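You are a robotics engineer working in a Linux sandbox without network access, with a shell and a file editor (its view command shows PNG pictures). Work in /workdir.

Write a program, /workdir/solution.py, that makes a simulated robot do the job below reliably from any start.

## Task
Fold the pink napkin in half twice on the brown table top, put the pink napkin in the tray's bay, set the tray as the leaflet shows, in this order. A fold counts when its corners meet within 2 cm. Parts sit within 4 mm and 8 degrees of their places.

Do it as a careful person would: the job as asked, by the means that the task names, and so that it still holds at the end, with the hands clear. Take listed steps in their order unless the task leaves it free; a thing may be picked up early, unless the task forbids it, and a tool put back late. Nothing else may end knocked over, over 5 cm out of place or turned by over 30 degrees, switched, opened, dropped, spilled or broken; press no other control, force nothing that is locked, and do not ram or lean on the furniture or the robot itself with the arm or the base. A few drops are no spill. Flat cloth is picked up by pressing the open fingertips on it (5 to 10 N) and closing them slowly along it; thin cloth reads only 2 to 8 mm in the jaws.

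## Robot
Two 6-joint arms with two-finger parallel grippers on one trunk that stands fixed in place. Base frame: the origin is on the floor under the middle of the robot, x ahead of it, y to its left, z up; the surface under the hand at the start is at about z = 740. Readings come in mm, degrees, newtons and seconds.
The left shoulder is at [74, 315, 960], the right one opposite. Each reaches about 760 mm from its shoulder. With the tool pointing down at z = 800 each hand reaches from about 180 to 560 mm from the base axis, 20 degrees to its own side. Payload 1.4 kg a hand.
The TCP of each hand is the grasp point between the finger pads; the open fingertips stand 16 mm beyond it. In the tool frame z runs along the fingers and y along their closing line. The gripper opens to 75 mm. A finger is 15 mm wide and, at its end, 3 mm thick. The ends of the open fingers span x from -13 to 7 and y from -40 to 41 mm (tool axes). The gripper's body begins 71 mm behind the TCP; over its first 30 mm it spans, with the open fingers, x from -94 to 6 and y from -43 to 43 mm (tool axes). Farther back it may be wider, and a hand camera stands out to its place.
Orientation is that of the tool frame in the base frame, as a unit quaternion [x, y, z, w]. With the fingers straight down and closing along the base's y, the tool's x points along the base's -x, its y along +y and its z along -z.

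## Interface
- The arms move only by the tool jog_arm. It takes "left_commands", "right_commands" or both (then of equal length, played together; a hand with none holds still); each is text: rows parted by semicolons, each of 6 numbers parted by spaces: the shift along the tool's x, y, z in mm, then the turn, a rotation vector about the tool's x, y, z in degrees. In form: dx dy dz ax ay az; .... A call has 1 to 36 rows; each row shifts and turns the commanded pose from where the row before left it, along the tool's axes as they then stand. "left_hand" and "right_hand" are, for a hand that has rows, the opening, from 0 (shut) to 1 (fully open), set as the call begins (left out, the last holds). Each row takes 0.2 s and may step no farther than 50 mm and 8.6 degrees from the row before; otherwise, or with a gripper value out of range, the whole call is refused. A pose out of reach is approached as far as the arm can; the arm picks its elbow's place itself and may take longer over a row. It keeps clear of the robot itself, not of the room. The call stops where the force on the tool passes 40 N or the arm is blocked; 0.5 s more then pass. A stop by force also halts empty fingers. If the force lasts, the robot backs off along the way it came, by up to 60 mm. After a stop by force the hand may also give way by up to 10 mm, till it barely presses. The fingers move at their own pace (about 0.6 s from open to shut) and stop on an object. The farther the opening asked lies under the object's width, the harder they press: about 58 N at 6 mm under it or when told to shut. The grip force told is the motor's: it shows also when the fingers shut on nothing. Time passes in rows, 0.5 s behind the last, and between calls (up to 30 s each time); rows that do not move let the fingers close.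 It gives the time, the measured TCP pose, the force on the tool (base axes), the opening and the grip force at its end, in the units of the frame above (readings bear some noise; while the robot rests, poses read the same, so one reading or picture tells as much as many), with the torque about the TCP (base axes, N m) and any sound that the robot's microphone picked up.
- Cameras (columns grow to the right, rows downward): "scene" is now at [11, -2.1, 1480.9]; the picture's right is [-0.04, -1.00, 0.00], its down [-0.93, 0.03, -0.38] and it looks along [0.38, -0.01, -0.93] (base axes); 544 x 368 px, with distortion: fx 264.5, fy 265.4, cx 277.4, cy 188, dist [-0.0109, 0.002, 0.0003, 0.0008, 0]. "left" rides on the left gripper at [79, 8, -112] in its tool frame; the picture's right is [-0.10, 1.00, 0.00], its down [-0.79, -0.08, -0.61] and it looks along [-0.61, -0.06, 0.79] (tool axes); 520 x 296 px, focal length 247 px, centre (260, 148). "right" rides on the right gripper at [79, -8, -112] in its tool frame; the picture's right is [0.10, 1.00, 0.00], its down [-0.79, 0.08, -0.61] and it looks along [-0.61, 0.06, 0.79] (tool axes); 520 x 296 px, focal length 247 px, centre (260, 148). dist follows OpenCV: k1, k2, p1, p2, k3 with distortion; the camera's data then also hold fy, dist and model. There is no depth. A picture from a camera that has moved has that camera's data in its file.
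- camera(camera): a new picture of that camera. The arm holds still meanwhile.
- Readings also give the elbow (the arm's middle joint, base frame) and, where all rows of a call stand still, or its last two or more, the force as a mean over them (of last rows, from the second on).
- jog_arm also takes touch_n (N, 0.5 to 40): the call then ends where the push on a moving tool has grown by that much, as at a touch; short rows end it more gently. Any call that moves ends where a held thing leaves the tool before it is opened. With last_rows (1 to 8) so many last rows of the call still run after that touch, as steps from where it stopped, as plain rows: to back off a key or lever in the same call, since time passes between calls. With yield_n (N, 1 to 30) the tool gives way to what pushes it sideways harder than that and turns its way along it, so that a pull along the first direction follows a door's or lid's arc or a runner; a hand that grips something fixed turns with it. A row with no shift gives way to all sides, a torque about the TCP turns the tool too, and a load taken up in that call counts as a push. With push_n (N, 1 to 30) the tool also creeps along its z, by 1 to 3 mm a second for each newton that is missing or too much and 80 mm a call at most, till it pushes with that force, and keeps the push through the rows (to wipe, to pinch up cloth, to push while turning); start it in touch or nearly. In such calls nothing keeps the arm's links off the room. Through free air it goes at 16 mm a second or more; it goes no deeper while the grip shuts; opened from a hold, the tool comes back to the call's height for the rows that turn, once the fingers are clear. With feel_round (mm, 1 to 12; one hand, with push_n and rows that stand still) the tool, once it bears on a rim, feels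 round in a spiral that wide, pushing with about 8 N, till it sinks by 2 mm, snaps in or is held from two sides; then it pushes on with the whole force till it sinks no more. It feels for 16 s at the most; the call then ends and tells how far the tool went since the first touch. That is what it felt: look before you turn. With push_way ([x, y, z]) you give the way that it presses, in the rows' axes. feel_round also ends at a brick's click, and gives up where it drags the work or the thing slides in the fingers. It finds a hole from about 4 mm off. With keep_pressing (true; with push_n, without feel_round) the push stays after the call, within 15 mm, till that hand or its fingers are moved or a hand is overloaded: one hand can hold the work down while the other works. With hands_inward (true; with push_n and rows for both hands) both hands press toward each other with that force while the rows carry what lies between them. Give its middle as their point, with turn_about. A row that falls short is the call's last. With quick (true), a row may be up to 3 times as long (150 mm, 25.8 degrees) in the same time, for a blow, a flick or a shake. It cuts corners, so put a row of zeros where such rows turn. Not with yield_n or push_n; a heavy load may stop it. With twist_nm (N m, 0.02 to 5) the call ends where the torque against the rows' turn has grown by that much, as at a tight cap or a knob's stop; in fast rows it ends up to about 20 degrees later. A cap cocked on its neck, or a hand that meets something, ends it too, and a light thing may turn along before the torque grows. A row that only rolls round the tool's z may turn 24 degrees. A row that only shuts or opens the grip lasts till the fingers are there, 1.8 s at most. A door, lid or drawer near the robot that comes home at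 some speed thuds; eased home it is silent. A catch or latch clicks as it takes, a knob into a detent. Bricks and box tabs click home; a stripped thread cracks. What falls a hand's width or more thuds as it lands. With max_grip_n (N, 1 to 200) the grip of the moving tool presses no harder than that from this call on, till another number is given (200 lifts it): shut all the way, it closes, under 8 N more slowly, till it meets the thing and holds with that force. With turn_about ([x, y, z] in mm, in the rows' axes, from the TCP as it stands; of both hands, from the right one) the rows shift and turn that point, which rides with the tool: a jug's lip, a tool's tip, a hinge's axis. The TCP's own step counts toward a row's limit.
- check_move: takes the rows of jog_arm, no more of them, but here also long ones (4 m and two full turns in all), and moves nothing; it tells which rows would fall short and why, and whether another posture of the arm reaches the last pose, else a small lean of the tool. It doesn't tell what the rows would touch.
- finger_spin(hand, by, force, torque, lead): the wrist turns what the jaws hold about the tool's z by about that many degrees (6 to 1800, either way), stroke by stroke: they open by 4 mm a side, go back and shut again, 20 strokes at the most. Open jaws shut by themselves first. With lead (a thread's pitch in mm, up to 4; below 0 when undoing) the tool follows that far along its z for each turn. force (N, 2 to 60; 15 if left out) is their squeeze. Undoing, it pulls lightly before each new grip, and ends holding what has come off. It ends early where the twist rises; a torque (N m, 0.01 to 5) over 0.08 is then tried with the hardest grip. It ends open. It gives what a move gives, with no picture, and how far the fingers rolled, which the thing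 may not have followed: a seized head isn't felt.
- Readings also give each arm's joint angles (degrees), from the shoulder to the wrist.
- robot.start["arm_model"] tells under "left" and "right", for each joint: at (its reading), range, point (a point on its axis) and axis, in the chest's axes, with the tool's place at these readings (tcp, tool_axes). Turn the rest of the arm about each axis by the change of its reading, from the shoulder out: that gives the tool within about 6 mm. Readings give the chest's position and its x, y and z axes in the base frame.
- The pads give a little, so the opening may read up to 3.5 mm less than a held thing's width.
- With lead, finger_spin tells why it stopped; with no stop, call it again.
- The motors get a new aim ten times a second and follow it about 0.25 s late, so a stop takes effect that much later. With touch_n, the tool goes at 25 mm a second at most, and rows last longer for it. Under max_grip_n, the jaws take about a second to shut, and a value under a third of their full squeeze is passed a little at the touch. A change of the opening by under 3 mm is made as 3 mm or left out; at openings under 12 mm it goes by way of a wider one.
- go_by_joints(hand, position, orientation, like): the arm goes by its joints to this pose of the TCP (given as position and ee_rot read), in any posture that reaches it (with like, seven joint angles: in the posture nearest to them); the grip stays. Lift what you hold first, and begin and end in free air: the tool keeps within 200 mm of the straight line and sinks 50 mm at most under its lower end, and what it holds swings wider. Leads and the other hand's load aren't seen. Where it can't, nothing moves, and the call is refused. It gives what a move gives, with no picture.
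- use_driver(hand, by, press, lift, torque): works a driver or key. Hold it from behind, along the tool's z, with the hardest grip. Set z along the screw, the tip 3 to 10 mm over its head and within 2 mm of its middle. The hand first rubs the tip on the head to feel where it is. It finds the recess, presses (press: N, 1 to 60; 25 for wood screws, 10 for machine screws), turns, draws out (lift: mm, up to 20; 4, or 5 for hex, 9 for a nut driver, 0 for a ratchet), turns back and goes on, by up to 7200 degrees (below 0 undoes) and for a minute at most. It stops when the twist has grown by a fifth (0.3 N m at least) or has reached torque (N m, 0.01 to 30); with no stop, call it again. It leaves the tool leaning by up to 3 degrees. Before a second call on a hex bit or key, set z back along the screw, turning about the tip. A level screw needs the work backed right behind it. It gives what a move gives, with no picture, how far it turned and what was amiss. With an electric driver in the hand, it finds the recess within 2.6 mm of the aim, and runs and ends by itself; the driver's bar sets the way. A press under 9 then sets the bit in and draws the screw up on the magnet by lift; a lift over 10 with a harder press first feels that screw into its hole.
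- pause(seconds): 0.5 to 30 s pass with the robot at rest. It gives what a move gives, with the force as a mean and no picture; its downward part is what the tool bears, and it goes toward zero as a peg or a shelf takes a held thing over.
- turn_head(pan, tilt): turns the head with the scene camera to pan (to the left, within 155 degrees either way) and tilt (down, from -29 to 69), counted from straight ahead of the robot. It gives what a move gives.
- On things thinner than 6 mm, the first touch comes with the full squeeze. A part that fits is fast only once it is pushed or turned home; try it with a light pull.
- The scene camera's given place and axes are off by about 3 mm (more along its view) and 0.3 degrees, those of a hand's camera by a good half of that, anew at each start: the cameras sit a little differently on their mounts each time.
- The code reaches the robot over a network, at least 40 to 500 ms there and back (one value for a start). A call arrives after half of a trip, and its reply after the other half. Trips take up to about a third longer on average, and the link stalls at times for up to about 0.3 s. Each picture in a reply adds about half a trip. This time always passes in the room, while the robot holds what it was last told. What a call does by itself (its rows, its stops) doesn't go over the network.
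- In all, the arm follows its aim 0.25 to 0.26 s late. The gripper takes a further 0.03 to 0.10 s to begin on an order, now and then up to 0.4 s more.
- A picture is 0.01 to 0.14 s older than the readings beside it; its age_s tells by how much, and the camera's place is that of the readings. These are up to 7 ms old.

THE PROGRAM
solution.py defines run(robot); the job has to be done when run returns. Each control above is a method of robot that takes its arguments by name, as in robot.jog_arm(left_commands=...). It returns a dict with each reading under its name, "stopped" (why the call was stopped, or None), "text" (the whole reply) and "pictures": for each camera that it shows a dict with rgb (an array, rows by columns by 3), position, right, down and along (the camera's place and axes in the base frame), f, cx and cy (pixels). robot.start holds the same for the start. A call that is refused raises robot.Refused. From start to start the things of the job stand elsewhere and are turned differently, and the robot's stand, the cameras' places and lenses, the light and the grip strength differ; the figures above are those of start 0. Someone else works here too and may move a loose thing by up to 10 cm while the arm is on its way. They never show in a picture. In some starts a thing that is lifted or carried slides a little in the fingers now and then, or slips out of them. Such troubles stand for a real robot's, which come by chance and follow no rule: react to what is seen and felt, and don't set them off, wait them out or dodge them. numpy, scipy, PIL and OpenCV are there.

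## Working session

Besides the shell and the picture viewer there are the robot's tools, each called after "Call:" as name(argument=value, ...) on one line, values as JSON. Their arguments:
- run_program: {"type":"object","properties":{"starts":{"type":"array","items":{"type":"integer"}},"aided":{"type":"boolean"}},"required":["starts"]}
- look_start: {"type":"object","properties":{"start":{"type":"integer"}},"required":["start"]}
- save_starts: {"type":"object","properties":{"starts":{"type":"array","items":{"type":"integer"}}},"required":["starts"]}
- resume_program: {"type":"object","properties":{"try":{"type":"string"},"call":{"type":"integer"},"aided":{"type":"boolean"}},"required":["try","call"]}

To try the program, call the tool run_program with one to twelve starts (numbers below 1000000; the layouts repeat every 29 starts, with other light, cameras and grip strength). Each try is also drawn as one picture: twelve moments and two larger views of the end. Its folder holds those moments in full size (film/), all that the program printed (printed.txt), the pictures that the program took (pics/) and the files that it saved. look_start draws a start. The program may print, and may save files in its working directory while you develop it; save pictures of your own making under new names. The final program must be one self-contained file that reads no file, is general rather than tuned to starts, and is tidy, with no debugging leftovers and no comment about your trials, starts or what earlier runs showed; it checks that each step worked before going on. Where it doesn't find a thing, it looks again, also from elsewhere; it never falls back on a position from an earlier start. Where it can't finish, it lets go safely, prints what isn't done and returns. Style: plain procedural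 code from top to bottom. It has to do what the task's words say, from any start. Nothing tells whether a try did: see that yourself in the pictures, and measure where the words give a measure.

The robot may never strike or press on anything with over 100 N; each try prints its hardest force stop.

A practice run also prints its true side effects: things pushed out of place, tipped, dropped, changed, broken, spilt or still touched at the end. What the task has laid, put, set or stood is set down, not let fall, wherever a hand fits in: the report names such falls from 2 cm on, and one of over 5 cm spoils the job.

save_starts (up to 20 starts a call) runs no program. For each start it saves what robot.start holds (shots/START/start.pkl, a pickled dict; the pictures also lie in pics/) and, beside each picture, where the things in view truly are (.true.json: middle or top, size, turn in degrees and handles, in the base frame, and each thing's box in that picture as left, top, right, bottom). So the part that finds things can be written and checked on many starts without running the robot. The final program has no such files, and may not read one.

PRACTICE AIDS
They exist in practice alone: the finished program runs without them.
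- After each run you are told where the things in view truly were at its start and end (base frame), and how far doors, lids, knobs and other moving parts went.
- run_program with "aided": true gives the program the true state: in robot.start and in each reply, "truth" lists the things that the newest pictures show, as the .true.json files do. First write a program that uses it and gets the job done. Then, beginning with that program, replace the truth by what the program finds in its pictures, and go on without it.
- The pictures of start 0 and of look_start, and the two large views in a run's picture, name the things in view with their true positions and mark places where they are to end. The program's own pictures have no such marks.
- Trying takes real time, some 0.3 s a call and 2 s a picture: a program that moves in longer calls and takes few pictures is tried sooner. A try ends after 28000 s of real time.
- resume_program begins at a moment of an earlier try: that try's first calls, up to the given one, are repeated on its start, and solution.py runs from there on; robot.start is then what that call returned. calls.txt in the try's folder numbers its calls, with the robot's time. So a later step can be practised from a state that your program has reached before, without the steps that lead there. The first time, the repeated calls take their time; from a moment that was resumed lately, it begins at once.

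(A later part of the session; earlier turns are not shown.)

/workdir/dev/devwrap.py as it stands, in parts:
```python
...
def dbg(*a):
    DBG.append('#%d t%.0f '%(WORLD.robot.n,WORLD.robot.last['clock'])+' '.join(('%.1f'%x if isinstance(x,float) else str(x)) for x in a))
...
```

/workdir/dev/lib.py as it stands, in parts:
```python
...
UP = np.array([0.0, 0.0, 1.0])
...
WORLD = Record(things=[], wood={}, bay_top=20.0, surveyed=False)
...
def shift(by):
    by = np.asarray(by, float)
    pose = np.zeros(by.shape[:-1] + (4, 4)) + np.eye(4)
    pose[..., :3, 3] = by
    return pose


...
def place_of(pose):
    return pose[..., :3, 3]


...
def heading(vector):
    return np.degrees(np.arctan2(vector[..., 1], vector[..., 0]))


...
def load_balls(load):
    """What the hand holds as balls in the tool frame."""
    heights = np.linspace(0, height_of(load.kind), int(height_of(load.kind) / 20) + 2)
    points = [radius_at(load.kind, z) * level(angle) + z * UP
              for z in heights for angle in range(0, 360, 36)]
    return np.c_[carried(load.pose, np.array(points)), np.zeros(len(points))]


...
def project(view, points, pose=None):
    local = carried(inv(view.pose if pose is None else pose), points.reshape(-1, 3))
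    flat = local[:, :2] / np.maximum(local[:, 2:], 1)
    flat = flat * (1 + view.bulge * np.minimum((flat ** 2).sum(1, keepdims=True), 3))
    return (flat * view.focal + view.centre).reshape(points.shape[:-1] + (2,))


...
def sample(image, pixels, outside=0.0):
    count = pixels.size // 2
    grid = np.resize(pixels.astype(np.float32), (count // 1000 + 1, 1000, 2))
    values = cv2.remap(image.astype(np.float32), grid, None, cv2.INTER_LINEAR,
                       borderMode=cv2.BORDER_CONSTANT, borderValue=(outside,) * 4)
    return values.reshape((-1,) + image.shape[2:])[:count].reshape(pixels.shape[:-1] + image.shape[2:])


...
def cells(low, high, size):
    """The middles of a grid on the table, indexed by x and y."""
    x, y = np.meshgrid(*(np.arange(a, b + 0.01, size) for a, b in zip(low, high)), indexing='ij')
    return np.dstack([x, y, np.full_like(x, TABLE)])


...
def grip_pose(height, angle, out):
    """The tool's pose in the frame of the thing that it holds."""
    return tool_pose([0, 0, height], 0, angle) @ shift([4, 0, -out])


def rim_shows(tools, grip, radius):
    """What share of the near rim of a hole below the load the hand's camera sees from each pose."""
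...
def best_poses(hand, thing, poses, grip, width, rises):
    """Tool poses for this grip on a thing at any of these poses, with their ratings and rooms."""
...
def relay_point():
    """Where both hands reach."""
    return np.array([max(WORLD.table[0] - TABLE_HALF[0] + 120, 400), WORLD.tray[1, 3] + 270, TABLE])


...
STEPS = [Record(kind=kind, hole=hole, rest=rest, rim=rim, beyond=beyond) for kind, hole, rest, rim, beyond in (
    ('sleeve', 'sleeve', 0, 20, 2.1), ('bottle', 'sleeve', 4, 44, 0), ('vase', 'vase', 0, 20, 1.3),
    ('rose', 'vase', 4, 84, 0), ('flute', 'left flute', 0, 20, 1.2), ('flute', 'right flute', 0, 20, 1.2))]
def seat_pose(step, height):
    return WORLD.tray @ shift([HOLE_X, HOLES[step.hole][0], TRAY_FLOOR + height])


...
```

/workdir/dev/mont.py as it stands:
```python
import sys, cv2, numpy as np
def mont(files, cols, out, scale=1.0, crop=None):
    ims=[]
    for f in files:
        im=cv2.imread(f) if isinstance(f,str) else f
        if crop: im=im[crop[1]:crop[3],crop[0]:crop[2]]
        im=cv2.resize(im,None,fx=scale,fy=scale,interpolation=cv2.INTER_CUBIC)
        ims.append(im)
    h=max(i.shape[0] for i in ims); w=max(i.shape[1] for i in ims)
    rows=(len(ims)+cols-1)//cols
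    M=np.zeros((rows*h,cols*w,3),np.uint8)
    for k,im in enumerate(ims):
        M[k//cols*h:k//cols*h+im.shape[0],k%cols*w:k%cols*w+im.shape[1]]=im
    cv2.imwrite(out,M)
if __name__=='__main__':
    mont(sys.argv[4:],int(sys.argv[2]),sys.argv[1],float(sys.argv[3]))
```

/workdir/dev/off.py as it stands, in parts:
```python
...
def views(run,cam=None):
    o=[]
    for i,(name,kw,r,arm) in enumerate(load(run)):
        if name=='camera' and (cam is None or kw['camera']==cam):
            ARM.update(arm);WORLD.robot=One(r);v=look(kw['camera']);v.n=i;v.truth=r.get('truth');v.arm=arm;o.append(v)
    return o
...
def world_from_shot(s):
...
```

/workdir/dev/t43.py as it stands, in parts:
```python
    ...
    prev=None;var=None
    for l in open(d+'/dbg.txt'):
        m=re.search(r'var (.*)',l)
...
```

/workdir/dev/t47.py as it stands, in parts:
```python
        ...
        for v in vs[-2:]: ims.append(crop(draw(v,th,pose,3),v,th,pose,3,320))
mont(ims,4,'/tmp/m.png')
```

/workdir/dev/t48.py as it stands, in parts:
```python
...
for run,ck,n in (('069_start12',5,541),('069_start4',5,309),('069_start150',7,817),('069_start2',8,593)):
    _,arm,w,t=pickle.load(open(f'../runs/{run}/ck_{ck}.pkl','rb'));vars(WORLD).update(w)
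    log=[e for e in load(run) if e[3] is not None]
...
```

```bash
cd /workdir/dev; cat > t49.py <<'E'
from off import *
for s in (0,1,2,4,10,12,18,20):
    world_from_shot(s);WORLD.bay_top=36
    WORLD.things=[Record(kind=st.kind,pose=seat_pose(st,st.rest),seat=1) for st in STEPS[:4]]
    for st in STEPS[4:]:
        th=Record(kind='flute',pose=shift(relay_point()),seat=None);out=[]
        for h,a in product((64,78,95),(20,30,40,50,60)):
            grip=grip_pose(h,a,0);held=load_balls(Record(kind='flute',pose=inv(grip)))
            if held[held[:,0]>-100,2].min()<-67: continue
            puts,rating,room=best_poses('right',th,seat_pose(st,0)[None],grip,53,[20,50])
            if len(room) and room.max()>1:
                sh=rim_shows(puts,grip,19.7);k=rating.argmax();k2=(rating+20*np.minimum(sh,.8)).argmax()
                out.append('h%da%d r%d@%d s%.1f'%(h,a,room[k],heading(puts[k][:3,2]),sh[k]))
        print(s,place_of(seat_pose(st,0))[:2].astype(int),' | '.join(out))
        WORLD.things.append(Record(kind=st.kind,pose=seat_pose(st,st.rest),seat=1))
E
python3 t49.py
```

```text
0 [ 501 -123] h64a30 r4@-59 s1.0 | h64a40 r19@-59 s0.4 | h64a50 r15@-50 s0.0 | h64a60 r14@-50 s0.0 | h78a20 r3@-10 s1.0 | h78a30 r4@-10 s0.4 | h78a40 r12@-50 s0.0 | h78a50 r15@-50 s0.0 | h78a60 r11@-10 s0.0 | h95a20 r8@80 s0.1 | h95a30 r6@0 s0.0 | h95a40 r12@-50 s0.0 | h95a50 r15@-50 s0.0 | h95a60 r11@-10 s0.0
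0 [ 501 -327] h64a20 r20@90 s1.0 | h64a30 r24@80 s1.0 | h64a40 r25@59 s0.4 | h64a50 r26@59 s0.0 | h64a60 r24@59 s0.0 | h78a20 r16@-59 s1.0 | h78a30 r28@80 s0.4 | h78a40 r26@59 s0.0 | h78a50 r23@50 s0.0 | h78a60 r23@49 s0.0 | h95a20 r22@-59 s0.7 | h95a30 r28@70 s0.0 | h95a40 r28@59 s0.0 | h95a50 r23@50 s0.0 | h95a60 r15@0 s0.0
1 [ 451 -223] h64a30 r13@-80 s1.0 | h64a40 r23@-69 s0.4 | h64a50 r19@-59 s0.0 | h64a60 r14@-50 s0.0 | h78a20 r3@-10 s1.0 | h78a30 r13@-80 s0.4 | h78a40 r23@-69 s0.0 | h78a50 r19@-59 s0.0 | h78a60 r11@-10 s0.0 | h95a20 r8@80 s0.1 | h95a30 r14@-80 s0.0 | h95a40 r24@-69 s0.0 | h95a50 r19@-59 s0.0 | h95a60 r11@-10 s0.0
1 [ 451 -427] h64a20 r12@80 s1.0 | h64a30 r18@70 s1.0 | h64a40 r25@59 s0.4 | h64a50 r22@50 s0.0 | h64a60 r20@49 s0.0 | h78a20 r16@-59 s1.0 | h78a30 r22@70 s0.4 | h78a40 r26@59 s0.0 | h78a50 r23@50 s0.0 | h78a60 r16@20 s0.0 | h95a20 r22@-59 s0.7 | h95a30 r23@59 s0.0 | h95a40 r28@59 s0.0 | h95a50 r23@50 s0.0 | h95a60 r15@0 s0.0
2 [ 551 -273] h64a30 r13@-80 s1.0 | h64a40 r23@-69 s0.4 | h64a50 r24@-69 s0.0 | h64a60 r23@-69 s0.0 | h78a20 r3@-10 s1.0 | h78a30 r7@-69 s0.4 | h78a40 r23@-69 s0.0 | h78a50 r24@-69 s0.0 | h78a60 r23@-69 s0.0 | h95a20 r5@0 s0.7 | h95a30 r6@0 s0.0 | h95a40 r24@-69 s0.0 | h95a50 r24@-69 s0.0 | h95a60 r11@-10 s0.0
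2 [ 551 -477] h64a20 r10@-59 s1.0 | h64a30 r7@50 s1.0 | h64a40 r18@49 s0.4 | h64a50 r22@50 s0.0 | h64a60 r20@49 s0.0 | h78a20 r16@-59 s1.0 | h78a30 r11@50 s0.4 | h78a40 r20@49 s0.0 | h78a50 r23@50 s0.0 | h78a60 r16@20 s0.0 | h95a20 r22@-59 s0.7 | h95a30 r15@-59 s0.0 | h95a40 r22@49 s0.0 | h95a50 r23@50 s0.0 | h95a60 r15@0 s0.0
4 [ 601 -223] h64a30 r1@-10 s1.0 | h64a40 r19@-59 s0.4 | h64a50 r19@-59 s0.0 | h64a60 r18@-59 s0.0 | h78a20 r3@0 s1.0 | h78a30 r4@-10 s0.4 | h78a40 r19@-59 s0.0 | h78a50 r19@-59 s0.0 | h78a60 r18@-59 s0.0 | h95a20 r5@0 s0.7 | h95a30 r6@0 s0.0 | h95a40 r12@-50 s0.0 | h95a50 r19@-59 s0.0 | h95a60 r11@-10 s0.0
4 [ 601 -427] h64a30 r3@19 s1.0 | h64a40 r18@49 s0.4 | h64a50 r22@50 s0.0 | h64a60 r20@49 s0.0 | h78a30 r7@10 s0.4 | h78a40 r20@49 s0.0 | h78a50 r23@50 s0.0 | h78a60 r23@49 s0.0 | h95a30 r13@10 s0.0 | h95a40 r14@10 s0.0 | h95a50 r23@50 s0.0 | h95a60 r15@0 s0.0
10 [ 551 -323] h64a30 r13@-80 s1.0 | h64a40 r23@-69 s0.4 | h64a50 r24@-69 s0.0 | h64a60 r23@-69 s0.0 | h78a20 r3@-10 s1.0 | h78a30 r13@-80 s0.4 | h78a40 r23@-69 s0.0 | h78a50 r24@-69 s0.0 | h78a60 r23@-69 s0.0 | h95a20 r5@0 s0.7 | h95a30 r14@-80 s0.0 | h95a40 r24@-69 s0.0 | h95a50 r24@-69 s0.0 | h95a60 r23@-69 s0.0
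10 [ 551 -527] h64a20 r10@-59 s1.0 | h64a30 r3@19 s1.0 | h64a40 r11@40 s0.4 | h64a50 r18@40 s0.0 | h64a60 r15@29 s0.0 | h78a20 r16@-59 s1.0 | h78a30 r7@10 s0.4 | h78a40 r14@40 s0.0 | h78a50 r20@40 s0.0 | h78a60 r16@20 s0.0 | h95a20 r17@-50 s0.7 | h95a30 r15@-59 s0.0 | h95a40 r14@10 s0.0 | h95a50 r16@10 s0.0 | h95a60 r15@0 s0.0
12 [ 601 -273] h64a30 r4@-59 s1.0 | h64a40 r19@-59 s0.4 | h64a50 r19@-59 s0.0 | h64a60 r18@-59 s0.0 | h78a20 r3@-10 s1.0 | h78a30 r4@-10 s0.4 | h78a40 r19@-59 s0.0 | h78a50 r19@-59 s0.0 | h78a60 r18@-59 s0.0 | h95a20 r5@0 s0.7 | h95a30 r6@0 s0.0 | h95a40 r20@-59 s0.0 | h95a50 r19@-59 s0.0 | h95a60 r11@-10 s0.0
12 [ 601 -477] h64a30 r3@19 s1.0 | h64a40 r11@40 s0.4 | h64a50 r18@40 s0.0 | h64a60 r15@29 s0.0 | h78a30 r7@10 s0.4 | h78a40 r14@40 s0.0 | h78a50 r20@40 s0.0 | h78a60 r16@20 s0.0 | h95a30 r13@10 s0.0 | h95a40 r14@10 s0.0 | h95a50 r16@10 s0.0 | h95a60 r15@0 s0.0
18 [ 601 -223] h64a30 r1@-10 s1.0 | h64a40 r19@-59 s0.4 | h64a50 r19@-59 s0.0 | h64a60 r18@-59 s0.0 | h78a20 r3@0 s1.0 | h78a30 r4@-10 s0.4 | h78a40 r19@-59 s0.0 | h78a50 r19@-59 s0.0 | h78a60 r18@-59 s0.0 | h95a20 r5@0 s0.7 | h95a30 r6@0 s0.0 | h95a40 r12@-50 s0.0 | h95a50 r19@-59 s0.0 | h95a60 r11@-10 s0.0
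18 [ 601 -427] h64a30 r3@19 s1.0 | h64a40 r18@49 s0.4 | h64a50 r22@50 s0.0 | h64a60 r20@49 s0.0 | h78a30 r7@10 s0.4 | h78a40 r20@49 s0.0 | h78a50 r23@50 s0.0 | h78a60 r23@49 s0.0 | h95a30 r13@10 s0.0 | h95a40 r14@10 s0.0 | h95a50 r23@50 s0.0 | h95a60 r15@0 s0.0
20 [ 551 -173] h64a30 r4@-59 s1.0 | h64a40 r19@-59 s0.4 | h64a50 r19@-59 s0.0 | h64a60 r14@-50 s0.0 | h78a20 r3@-10 s1.0 | h78a30 r4@-10 s0.4 | h78a40 r19@-59 s0.0 | h78a50 r15@-50 s0.0 | h78a60 r11@-10 s0.0 | h95a20 r7@70 s0.3 | h95a30 r6@0 s0.0 | h95a40 r12@-50 s0.0 | h95a50 r15@-50 s0.0 | h95a60 r11@-10 s0.0
20 [ 551 -377] h64a20 r10@-59 s1.0 | h64a30 r13@59 s1.0 | h64a40 r25@59 s0.4 | h64a50 r26@59 s0.0 | h64a60 r24@59 s0.0 | h78a20 r16@-59 s1.0 | h78a30 r18@59 s0.4 | h78a40 r26@59 s0.0 | h78a50 r23@50 s0.0 | h78a60 r23@49 s0.0 | h95a20 r22@-59 s0.7 | h95a30 r23@59 s0.0 | h95a40 r28@59 s0.0 | h95a50 r23@50 s0.0 | h95a60 r15@0 s0.0
```

```bash
cd /workdir/dev; cat > t50.py <<'E'
from off import *
import glob,re,os
ims=[]
for pat in sys.argv[1:]:
  for d in sorted(glob.glob('../runs/'+pat)):
    run=os.path.basename(d);txt=open(d+'/dbg.txt').read()
    m=re.findall(r'#(\d+) t\d+ NAP3 c0 \[(.*?)\]',txt)
    if not m: continue
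    n=int(m[-1][0]);c=np.array(m[-1][1].split(),float)
    vs=[v for v in views(run,'scene') if v.n>=n]
    if not vs: continue
    v=vs[0];g=cells(c[:2]-[200,200],c[:2]+[40,40],1)[::-1,::-1]+4*UP
    im=sample(v.rgb,project(v,g))[...,::-1].astype(np.uint8).copy();cv2.putText(im,run[2:3]+' '+run[9:],(2,12),0,.45,(0,255,0),1);ims.append(im)
mont(ims,6,'/tmp/m.png')
E
python3 t50.py '066*' '069*'
```

```text
(no output)
```

View /tmp/m.png

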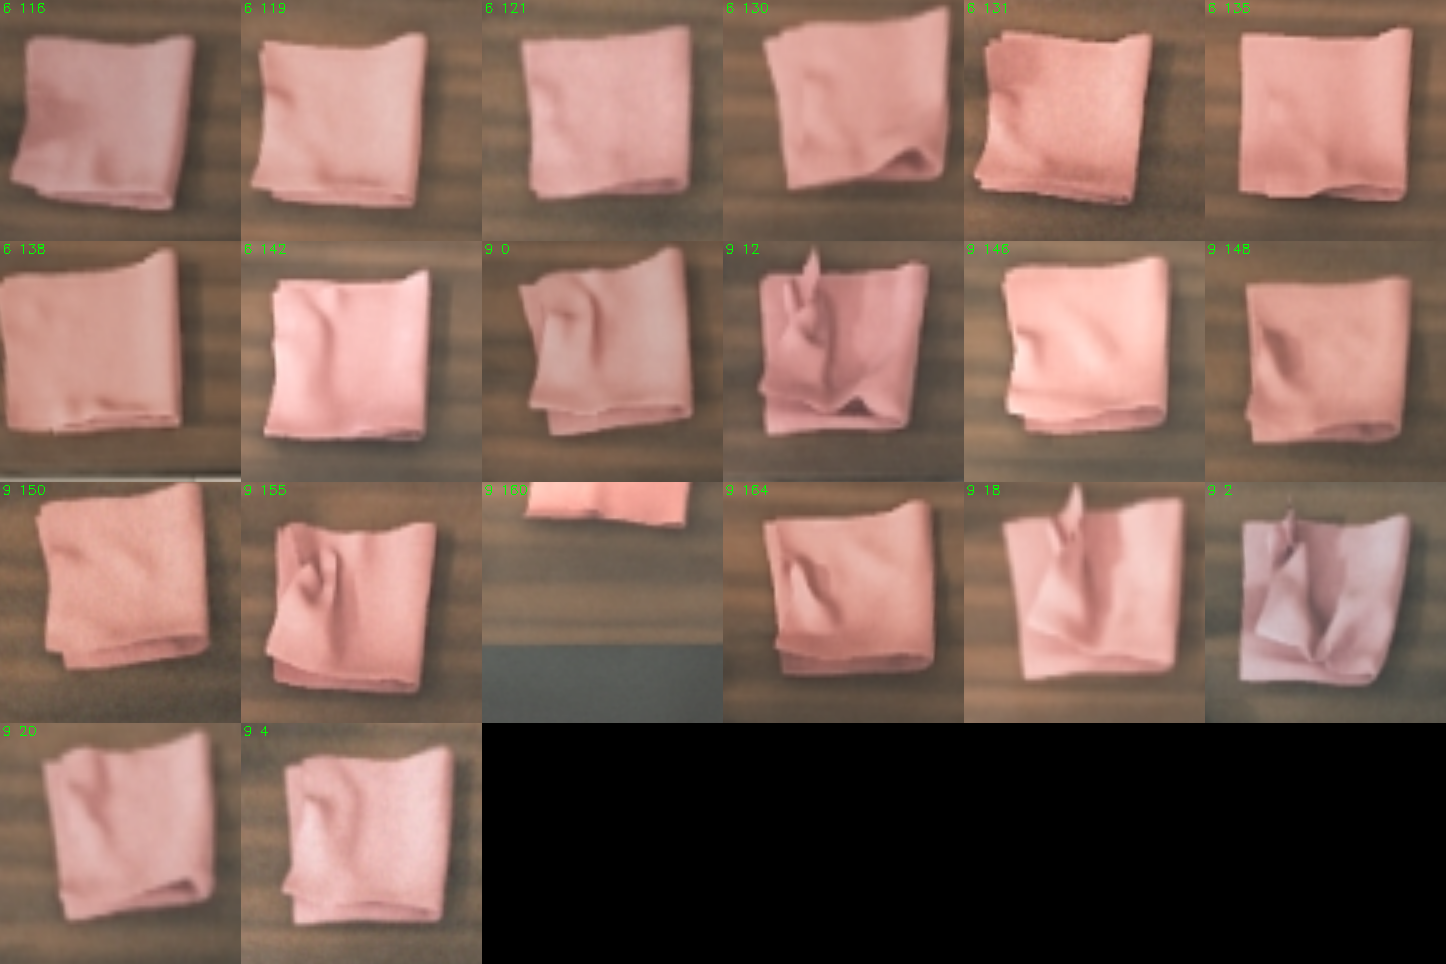

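```bash
cd /workdir/dev; wc -l src/*; cat build.sh exp.sh; cat src/10_core.py
```

```text
  296 src/10_core.py
  207 src/20_plan.py
  195 src/30_vision.py
  123 src/34_find.py
  110 src/36_things.py
  192 src/38_survey.py
  456 src/40_napkin.py
  435 src/50_parts.py
  102 src/60_main.py
 2116 total
#!/bin/bash
# build.sh            -> final
# [CK="glob of checkpoints"] build.sh dev [exp]  -> with the logging wrapper (and an experiment)
cd /workdir/dev
cat src/*.py > lib.py
if [ "$1" = dev ]; then shift
  { cat lib.py; echo "CK=["; if [ -n "$CK" ]; then (cd ../runs; for f in $CK; do echo "'$(base64 -w0 $f)',"; done); fi; echo "]"; cat devwrap.py "$@"; } > ../solution.py
else grep -v '# DEV$' lib.py > ../solution.py; fi
python3 -m py_compile ../solution.py
#!/bin/bash
# exp.sh "ck glob" script "python lines"
cd /workdir/dev; echo "$3" > params.py; CK="$1" ./build.sh dev $2 params.py
"""Fold the napkin twice, lay it in the tray's bay, then set the tray as the leaflet shows.

Lengths are in mm and angles in degrees. A pose is a 4 x 4 matrix in the base frame.
"""
from itertools import product
from types import SimpleNamespace as Record

import cv2
import numpy as np
from numpy.linalg import inv, norm
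from scipy.ndimage import gaussian_filter1d, map_coordinates, maximum_filter1d
from scipy.optimize import least_squares
from scipy.spatial.transform import Rotation

TABLE = 740.0
SIDE = {'left': 1, 'right': -1}
OTHER = {'left': 'right', 'right': 'left'}
X, Y, Z = 0, 1, 2
UP = np.array([0.0, 0.0, 1.0])
JAWS = 75.0
FINGERTIP = np.array([0.0, 0.0, 16.0])
CAMERA = np.array([79.0, 0.0, -112.0])
JOINT_STIFFNESS = np.array([1.4, 1.4, 1.4, 0.19, 0.19, 0.19])  # N m a degree
JOINT_RANGE = np.array([[-148, 173], [-88, 118], [22, 175], [-88, 88], [2, 178], [-118, 118]])

ARM = {}
WORLD = Record(things=[], wood={}, bay_top=20.0, surveyed=False)


class Mishap(Exception):
    """A step has gone wrong."""


class Crowded(Mishap):
    """A step cannot be planned for lack of room."""


# ---------------------------------------------------------------- poses

def shift(by):
    by = np.asarray(by, float)
    pose = np.zeros(by.shape[:-1] + (4, 4)) + np.eye(4)
    pose[..., :3, 3] = by
    return pose


def turn(axis, angle):
    angle = np.radians(angle)
    i, j = (axis + 1) % 3, (axis + 2) % 3
    pose = np.zeros(np.shape(angle) + (4, 4)) + np.eye(4)
    pose[..., i, i] = pose[..., j, j] = np.cos(angle)
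    pose[..., j, i] = np.sin(angle)
    pose[..., i, j] = -np.sin(angle)
    return pose


def step_pose(step):
    """The pose of a shift and a rotation vector."""
    pose = shift(step[..., :3])
    pose[..., :3, :3] = Rotation.from_rotvec(np.radians(step[..., 3:])).as_matrix()
    return pose


def pose_step(pose):
    return np.r_[pose[:3, 3], np.degrees(Rotation.from_matrix(pose[:3, :3]).as_rotvec())]


def tool_pose(point, yaw, pitch, roll=0.0):
    """Fingers down, then swung forward by pitch toward the heading yaw."""
    return shift(point) @ turn(Z, yaw) @ turn(Y, 180 - np.asarray(pitch)) @ turn(Z, roll)


def place_of(pose):
    return pose[..., :3, 3]


def carried(pose, points):
    return points @ np.swapaxes(pose[..., :3, :3], -1, -2) + pose[..., None, :3, 3]


def raised(pose, height):
    return shift(height * UP) @ pose


def heading(vector):
    return np.degrees(np.arctan2(vector[..., 1], vector[..., 0]))


def level(angle):
    angle = np.radians(angle)
    return np.stack([np.cos(angle), np.sin(angle), 0 * angle], -1)


def unit(vector):
    return vector / (norm(vector, axis=-1, keepdims=True) + 1e-9)


def line(start, end, pace=28.0, count=None):
    """Poses from start (left out) to end, pace mm or a fifth as many degrees apart."""
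    step = pose_step(inv(start) @ end)
    count = count or int(max(norm(step[:3]), 5 * norm(step[3:])) / pace) + 1
    return start @ step_pose(np.outer(np.arange(1, count + 1) / count, step))


def lines(poses, pace=28.0):
    return np.concatenate([line(a, b, pace) for a, b in zip(poses, poses[1:])])


# ---------------------------------------------------------------- kinematics

def root(hand):
    return np.array([60.0, 300.0 * SIDE[hand], 960.0])


def chain(hand, joints):
    """Poses of elbow, wrist, knuckle and tool."""
    side, q = SIDE[hand], np.moveaxis(joints, -1, 0)
    shoulder = shift(root(hand)) @ turn(Z, -side * q[0]) @ shift([20, 0, 0])
    elbow = shoulder @ turn(Y, q[1]) @ shift([0, 0, 264])
    wrist = elbow @ turn(Y, q[2] - 90) @ shift([245, 0, 60])
    knuckle = wrist @ turn(Y, q[3]) @ shift([74, 0, 0])
    flange = knuckle @ turn(Z, side * (q[4] - 90)) @ turn(X, -side * q[5])
    return elbow, wrist, knuckle, flange @ shift([166.3, 0, -44]) @ turn(Y, 90)


def joints_for(hand, pose):
    """Joint angles of a tool pose; out of reach, the elbow's angle leaves its range."""
    side = SIDE[hand]
    knuckle = place_of(pose @ shift([-44, 0, -166.3])) - root(hand)
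    yaw = heading(knuckle)
    flange = turn(Z, -yaw) @ pose @ turn(Y, -90)
    swing = np.degrees(np.arcsin(np.clip(flange[..., 1, 0], -1, 1)))
    dip = np.arctan2(-flange[..., 2, 0], flange[..., 0, 0])
    roll = np.degrees(np.arctan2(-flange[..., 1, 2], flange[..., 1, 1]))
    out = norm(knuckle[..., :2], axis=-1) - 20 - 74 * np.cos(dip)
    up = knuckle[..., 2] + 74 * np.sin(dip)
    upper, fore, span = 264.0, np.hypot(245, 60), np.hypot(out, up)
    lift = np.arccos(np.clip((upper ** 2 + span ** 2 - fore ** 2) / (2 * upper * span), -1, 1))
    bend = np.arccos(np.clip((span ** 2 - upper ** 2 - fore ** 2) / (2 * upper * fore), -1, 1))
    shoulder = np.degrees(np.arctan2(out, up) - lift)
    elbow = np.degrees(bend + np.arctan2(60, 245))
    wrist = np.degrees(dip) - shoulder - elbow + 90
    return np.stack([-side * yaw, shoulder, elbow, wrist, 90 + side * swing, -side * roll], -1)


def motor_angles(hand, pose):
    """What the motors read when the tool truly has this pose."""
    errors = ARM[hand].errors
    return joints_for(hand, shift(-errors[6:9]) @ pose) - errors[:6]


def true_pose(hand, joints, errors):
    return shift(errors[6:9]) @ chain(hand, joints + errors[:6])[-1]


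def leeway(hand, pose):
    """The least angle that a joint has left to its limit."""
    joints = motor_angles(hand, pose)
    return np.minimum(joints - JOINT_RANGE[:, 0], JOINT_RANGE[:, 1] - joints).min(-1)


def bearing(hand, point):
    return heading(np.asarray(point) - root(hand))


def tool(hand):
    return true_pose(hand, ARM[hand].joints, ARM[hand].errors)


# ---------------------------------------------------------------- motion

def start_arms(reply):
    """errors: joint offsets, shift of the arm's root and shift of its camera on the mount.

    goal is the pose last wanted, and aim the pose commanded for it. The joints trail that by sag,
    and by play against their way. push is the force that the hand is to exert.
    """
    for hand in SIDE:
        ARM[hand] = Record(errors=np.zeros(12), sag=np.zeros(6), way=np.zeros(6), push=np.zeros(3),
                           load=None, play=np.array([0.25, 0.7, 0.5, 0.45, 0.45, 0.3]))
    take_readings(reply)
    for hand, arm in ARM.items():
        arm.aim = arm.goal = chain(hand, arm.joints)[-1]


def take_readings(reply):
    for hand, arm in ARM.items():
        pose = shift(reply[hand + '_position'])
        pose[:3, :3] = Rotation.from_quat(reply[hand + '_ee_rot']).as_matrix()
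        arm.joints = joints_for(hand, pose)
        arm.width = reply[hand + '_gripper_width']
        arm.squeeze = reply[hand + '_grasp_force']
        arm.force = np.array(reply[hand + '_ft_force'])
    return reply


def jog(rows, **options):
    for hand, steps in rows.items():
        options[hand + '_commands'] = ';'.join(' '.join('%.3f' % v for v in row) for row in steps)
    return take_readings(WORLD.robot.jog_arm(**options))


def lead_for(hand, joints, force):
    """How far the soft joints must be led for the load's foot or the fingertips to push with this force."""
    end = ARM[hand].load.pose if ARM[hand].load else shift(FINGERTIP)
    places = place_of(chain(hand, joints + 0.01 * np.eye(7, 6))[-1] @ end)
    return (places[:6] - places[6]) @ force / np.radians(10) / JOINT_STIFFNESS


def rows_for(hand, poses, onward):
    """Rows that take the tool through these poses, leading each joint by what it trails.

    The way of each joint counts from where it is or, going onward, from its last goal.
    """
    arm, rows = ARM[hand], []
    before = motor_angles(hand, arm.goal) if onward else arm.joints
    arm.goal = poses[-1]
    for joints in motor_angles(hand, poses):
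        arm.way = np.where(abs(joints - before) > 0.03, np.sign(joints - before), arm.way)
        lead = arm.sag + arm.play * arm.way + lead_for(hand, joints, arm.push)
        step = pose_step(inv(arm.aim) @ chain(hand, joints + lead)[-1])
        step = (step / max(1, norm(step[:3]) / 49, norm(step[3:]) / 8.4)).round(3)
        arm.aim = arm.aim @ step_pose(step)
        rows.append(step)
        before = joints
    return rows


def follow(paths, free=True, onward=False, **options):
    """Play a path for each hand. In free air, learn how far the joints trail."""
    count = max(len(path) for path in paths.values()) + 1
    paths = {hand: np.array(path)[np.minimum(np.arange(count), len(path) - 1)]
             for hand, path in paths.items()}
    for part in np.array_split(np.arange(count), (count + 35) // 36):
        reply = jog({hand: rows_for(hand, path[part], onward) for hand, path in paths.items()}, **options)
        short = 'out of reach' in reply['text']
        for hand in paths:
            arm = ARM[hand]
            if reply['stopped']:
                arm.aim = chain(hand, arm.joints)[-1]
            elif short:
                dbg('SHORT', [l for l in reply['text'].split('\n') if 'out of reach' in l])  # DEV
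                renew_aim(hand)
        for arm in ARM.values():
            if arm.load and not holds_load(arm):
                raise Mishap('the %s has slipped out' % arm.load.kind)
        if reply['stopped'] and (free or 'left the tool' in reply['stopped']):
            raise Mishap(reply['stopped'])
        if reply['stopped'] or short:
            return False
    for hand, path in paths.items():
        arm = ARM[hand]
        miss = np.clip(motor_angles(hand, path[-1]) - arm.joints, -2, 2) * free
        arm.sag = np.clip(arm.sag + 0.8 * miss, -5, 5)
        arm.play = np.clip(arm.play + 0.2 * np.clip(miss, -0.5, 0.5) * arm.way, 0.1, 1.3)
    return True


def holds_load(arm):
    return arm.width > max(1.5, 0.4 * arm.load.width)


def settle(goals, within=1.0):
    """Correct the hands until they read their goals."""
    for _ in range(4):
        misses = {hand: pose_step(inv(goal) @ tool(hand)) for hand, goal in goals.items()}
        off = {hand: [goals[hand]] for hand, miss in misses.items()
               if max(norm(miss[:3]), 2.5 * norm(miss[3:])) > within}
        if not off or not follow(off):
            return


def glide(hand, goal, pace=28.0, within=None, **options):
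    """Go straight to a pose."""
    done = follow({hand: line(tool(hand), goal, pace)}, **options)
    if done and within:
        settle({hand: goal}, within)
    return done


def open_to(hand, width, rows=3, **options):
    jog({hand: np.zeros((rows, 6))}, **{hand + '_hand': float(np.clip(width / JAWS, 0, 1))}, **options)


def renew_aim(hand):
    """Calls that press or stop change the commanded pose; set it anew, in free air."""
    arm = ARM[hand]
    aim = chain(hand, arm.joints)[-1]
    try:
        take_readings(WORLD.robot.go_by_joints(
            hand=hand, position=place_of(aim).tolist(), like=np.insert(arm.joints, 2, 0).tolist(),
            orientation=Rotation.from_matrix(aim[:3, :3]).as_quat().tolist()))
    except WORLD.robot.Refused:
        return
    arm.aim, arm.sag = aim, np.zeros(6)
```

```bash
cd /workdir/dev; cat src/20_plan.py
```

```text
# ---------------------------------------------------------------- shapes and free space

# The round things as (height, radius) from the foot up.
PROFILE = {
    'flute': [(0, 19), (20, 19), (65, 22.5), (85, 22.5), (118, 20.5)],
    'sleeve': [(0, 30.3), (44, 30.3)],
    'bottle': [(0, 26), (95, 26), (130, 15.5), (146, 12.7), (168, 12.3), (171, 13.6), (184, 13.6)],
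    'vase': [(0, 16), (48, 16), (70, 7.7), (84, 9.2)],
    'rose': [(0, 2.7), (100, 2.7), (108, 16.5), (116, 11)],
    'block': [(0, 39), (43, 39)],
}
# A finger's sections as (z, least x, thickness) in the tool frame.
FINGER = np.array([(16, -9, 3), (4, -17, 4.5), (-8, -27, 7), (-20, -40, 11), (-32, -55, 16),
                   (-44, -74, 22), (-56, -88, 24), (-68, -88, 24)], float)
# Middles of the balls that make up the wrist, in the knuckle's frame.
KNUCKLE = np.array([(-37, 0, 0), (-37, 0, 45), (0, 0, 35), (0, 0, 60)], float)
TABLE_HALF = np.array([370.0, 640.0])
# In the tray's frame, whose origin lies on the table under its middle.
TRAY_HALF, TRAY_FLOOR = np.array([140.0, 132.0]), 8.0
RAIL_FRONT, RAIL_TOP = 63.7, 28.0
HOLE_X = 101.9
HOLES = {'left flute': (102.0, 19.7), 'sleeve': (32.0, 30.7), 'vase': (-39.05, 16.73),
         'right flute': (-102.0, 19.7)}


def height_of(kind):
    return PROFILE[kind][-1][0]


def radius_at(kind, height):
    return np.interp(height, *np.transpose(PROFILE[kind]))


def finger_points(width, side):
    return np.array([(x, side * (width / 2 + out), z) for z, least, thick in FINGER
                     for x in np.linspace(least, 6, int((6 - least) / 16) + 2)
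                     for out in (0, thick)])


def hand_balls(width):
    """The gripper with its camera as balls (x, y, z, radius) in the tool frame."""
    balls = [(*point, 0) for side in (1, -1) for point in finger_points(width, side)]
    balls += [(x, y, -76, 14) for x in (-80, -56, -32, -8) for y in (-32, -11, 11, 32)]
    balls += [(-44, 0, z, 34) for z in (-105, -135)] + [(-44, 0, -166, 45)]
    balls += [(x, 0, -132, 9) for x in (0, 20, 40, 60)]
    balls += [(x, y, z, 11) for x, z in ((77, -127), (94, -114), (98, -120), (82, -133))
              for y in (-20, 0, 20)]
    return np.array(balls, float)


def load_balls(load):
    """What the hand holds as balls in the tool frame."""
    heights = np.linspace(0, height_of(load.kind), int(height_of(load.kind) / 20) + 2)
    points = [radius_at(load.kind, z) * level(angle) + z * UP
              for z in heights for angle in range(0, 360, 36)]
    return np.c_[carried(load.pose, np.array(points)), np.zeros(len(points))]


def gap_to_thing(thing, points):
    local = (points - place_of(thing.pose)) @ thing.pose[:3, :3]
    along = local[..., 2]
    aside = np.hypot(local[..., 0], local[..., 1]) - radius_at(thing.kind, along)
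    beyond = np.maximum(-along, along - height_of(thing.kind))
    return np.where((aside > 0) & (beyond > 0), np.hypot(aside, beyond), np.maximum(aside, beyond))


def gap_to_box(pose, low, high, points):
    local = (points - place_of(pose)) @ pose[:3, :3]
    return np.maximum(low - local, local - high).max(-1)


def gap_to_edge(points):
    """How far points lie within the table's top."""
    return (TABLE_HALF - abs(points[..., :2] - WORLD.table[:2])).min(-1)


def ground_at(points):
    """How high over the table a thing rests at these points."""
    local = carried(inv(WORLD.tray), points)
    on_tray = (abs(local[..., :2]) < TRAY_HALF).all(-1)
    return on_tray * np.where(local[..., 0] > RAIL_FRONT, RAIL_TOP, WORLD.bay_top / 2)


def gap_to_fittings(points):
    """Distance to the robot's base plate, the leaflet and the tray."""
    gaps = [gap_to_box(np.eye(4), [-200, -430, 850], [160, 430, 872], points),
            gap_to_box(WORLD.leaflet @ turn(Y, 36), [0, -215, -20], [200, 215, 335], points),
            gap_to_box(WORLD.tray, [*-TRAY_HALF, -9], [RAIL_FRONT, TRAY_HALF[1], WORLD.bay_top], points),
            gap_to_box(WORLD.tray, [RAIL_FRONT, -TRAY_HALF[1], -9], [*TRAY_HALF, RAIL_TOP], points)]
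    return np.min(gaps, 0)


def body_points(hand, poses, width, load=None):
    """Middles and radii of the balls that make up hand, load and forearm at each pose."""
    balls = hand_balls(width)
    if load is not None:
        balls = np.vstack([balls, load_balls(load)])
    elbow, wrist, knuckle, _ = chain(hand, joints_for(hand, poses))
    forearm = np.stack([place_of(wrist + share * (elbow - wrist)) for share in (0, 0.2, 0.4, 0.7)], -2)
    links = [carried(poses, balls[:, :3]), forearm, carried(knuckle, KNUCKLE)]
    return np.concatenate(links, -2), np.r_[balls[:, 3], np.full(4 + len(KNUCKLE), 43)]


def gap_between(first, second):
    """The least distance between two sets of balls."""
    (points, radii), (others, other_radii) = ((p[..., r > 0, :], r[r > 0]) for p, r in (first, second))
    spans = norm(points[..., :, None, :] - others[..., None, :, :], axis=-1)
    return (spans - radii[:, None] - other_radii).min((-1, -2))


def clearance(hand, poses, width=JAWS, load=None, but=(), table=0.0, fittings=0.0, other=None, slack=2):
    """Room around the arm at each pose. The table and the fittings count as that much farther.

    The other hand stands where it is, or at the poses given.
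    """
    points, radii = body_points(hand, poses, width, load)
    gaps = [points[..., 2] - TABLE + table, gap_to_fittings(points) + fittings]
    gaps += [gap_to_thing(thing, points) for thing in WORLD.things
             if not any(thing is one for one in but)]
    room = (np.min(gaps, 0) - radii).min(-1)
    elbow = place_of(chain(hand, joints_for(hand, poses))[0])
    upper_arm = root(hand) + np.array([[0, -60], [0, 0], [0.2, 0], [0.4, 0], [0.6, 0]]) @ np.stack([elbow - root(hand), 0 * elbow + UP], -2)
    room = np.minimum(room, gap_between((points[..., :-8, :], radii[:-8]), (upper_arm, np.full(5, 58))))
    other = tool(OTHER[hand]) if other is None else other
    if norm(place_of(poses) - place_of(other), axis=-1).min(initial=999) < 500:
        room = np.minimum(room, gap_between((points, radii), body_points(OTHER[hand], other, width)))
    return np.where(leeway(hand, poses) > slack, room, -99)


def route(hand, goal, room):
    """The shortest way, keeping low with a load, that leaves this much room."""
    arm, start = ARM[hand], tool(hand)
    ends = place_of(np.array([start, goal]))
    end_room = clearance(hand, np.array([start, goal]), arm.width, arm.load, table=12, slack=-99)
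    end_room = np.maximum(end_room, [-40, -8]) - 2
    rng = np.random.default_rng(len(WORLD.things))
    ways = [(0, [start, goal])]
    for spread in rng.uniform(0, 1, 1500):
        top = ends[:, 2].min() + rng.uniform(0, 300) * spread ** 0.5
        way = [start]
        for share, pose in zip((0, 0.5, 1), (start, line(start, goal, count=2)[0], goal)):
            point = place_of(pose) + rng.normal(0, (130 if share == 0.5 else 35) * spread, 3)
            point[2] = max(top, place_of(pose)[2])
            if arm.load is None and share != 0.5:
                pose = pose @ turn(Y, rng.normal(0, 25 * spread)) @ turn(Z, rng.normal(0, 25 * spread))
            way.append(shift(point - place_of(pose)) @ pose)
        way.append(goal)
        length = norm(np.diff(place_of(np.array(way)), axis=0), axis=1).sum()
        ways.append((length + 150 * spread + (4 * (top - ends[:, 2].min()) if arm.load else 0), way))
    for _, way in sorted(ways, key=lambda entry: entry[0]):
        if leeway(hand, np.array(way[1:])).min() < 2:
            continue
        path = lines(way, 16)
        from_ends = norm(place_of(path)[:, None] - ends, axis=-1)
        need = end_room + 0.12 * from_ends + np.clip(-10 - end_room, 0, 0.4 * from_ends)
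        need = np.minimum(room, need.min(1))
        if all((clearance(hand, path[k::4], arm.width, arm.load, table=12) >= need[k::4]).all()
               for k in range(min(4, len(path)))):
            return way
    return None


def travel(hand, goal, within=None, rooms=(25, 15, 8), **options):
    """Go to a pose around all that stands on the table, if there is a way."""
    for room in rooms:
        way = route(hand, goal, room)
        if way:
            follow({hand: lines(way, 18 if ARM[hand].load else 32)}, **options)
            if within:
                settle({hand: goal}, within)
            return True
    return False


def reach_for(hand, goal, within=2.0, **options):
    if not travel(hand, goal, within, **options):
        raise Mishap('the %s hand finds no way' % hand)


def parking_pose(hand):
    return tool_pose([230, 480 * SIDE[hand], 1020], 45 * SIDE[hand], 20)


def park(hand):
    """Take the hand up and out of the head camera's view."""
    if norm(place_of(tool(hand) - parking_pose(hand))) > 30:
        reach_for(hand, parking_pose(hand), None, rooms=(25, 15, 8, 0, -8))
        renew_aim(hand)


def park_both():
    for hand in sorted(SIDE, key=lambda hand: -tool(hand)[2, 3]):
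        park(hand)


def rise_from_start():
    """Before anything is known: straight up, then aside, high above the table."""
    ways = {}
    for hand in SIDE:
        start = tool(hand)
        high = tool_pose([*place_of(start)[:2], 1025], bearing(hand, place_of(start)) / 2, 20)
        ways[hand] = lines([start, high, parking_pose(hand)])
    follow(ways, left_hand=1.0, right_hand=1.0)
    for hand in SIDE:
        renew_aim(hand)
```

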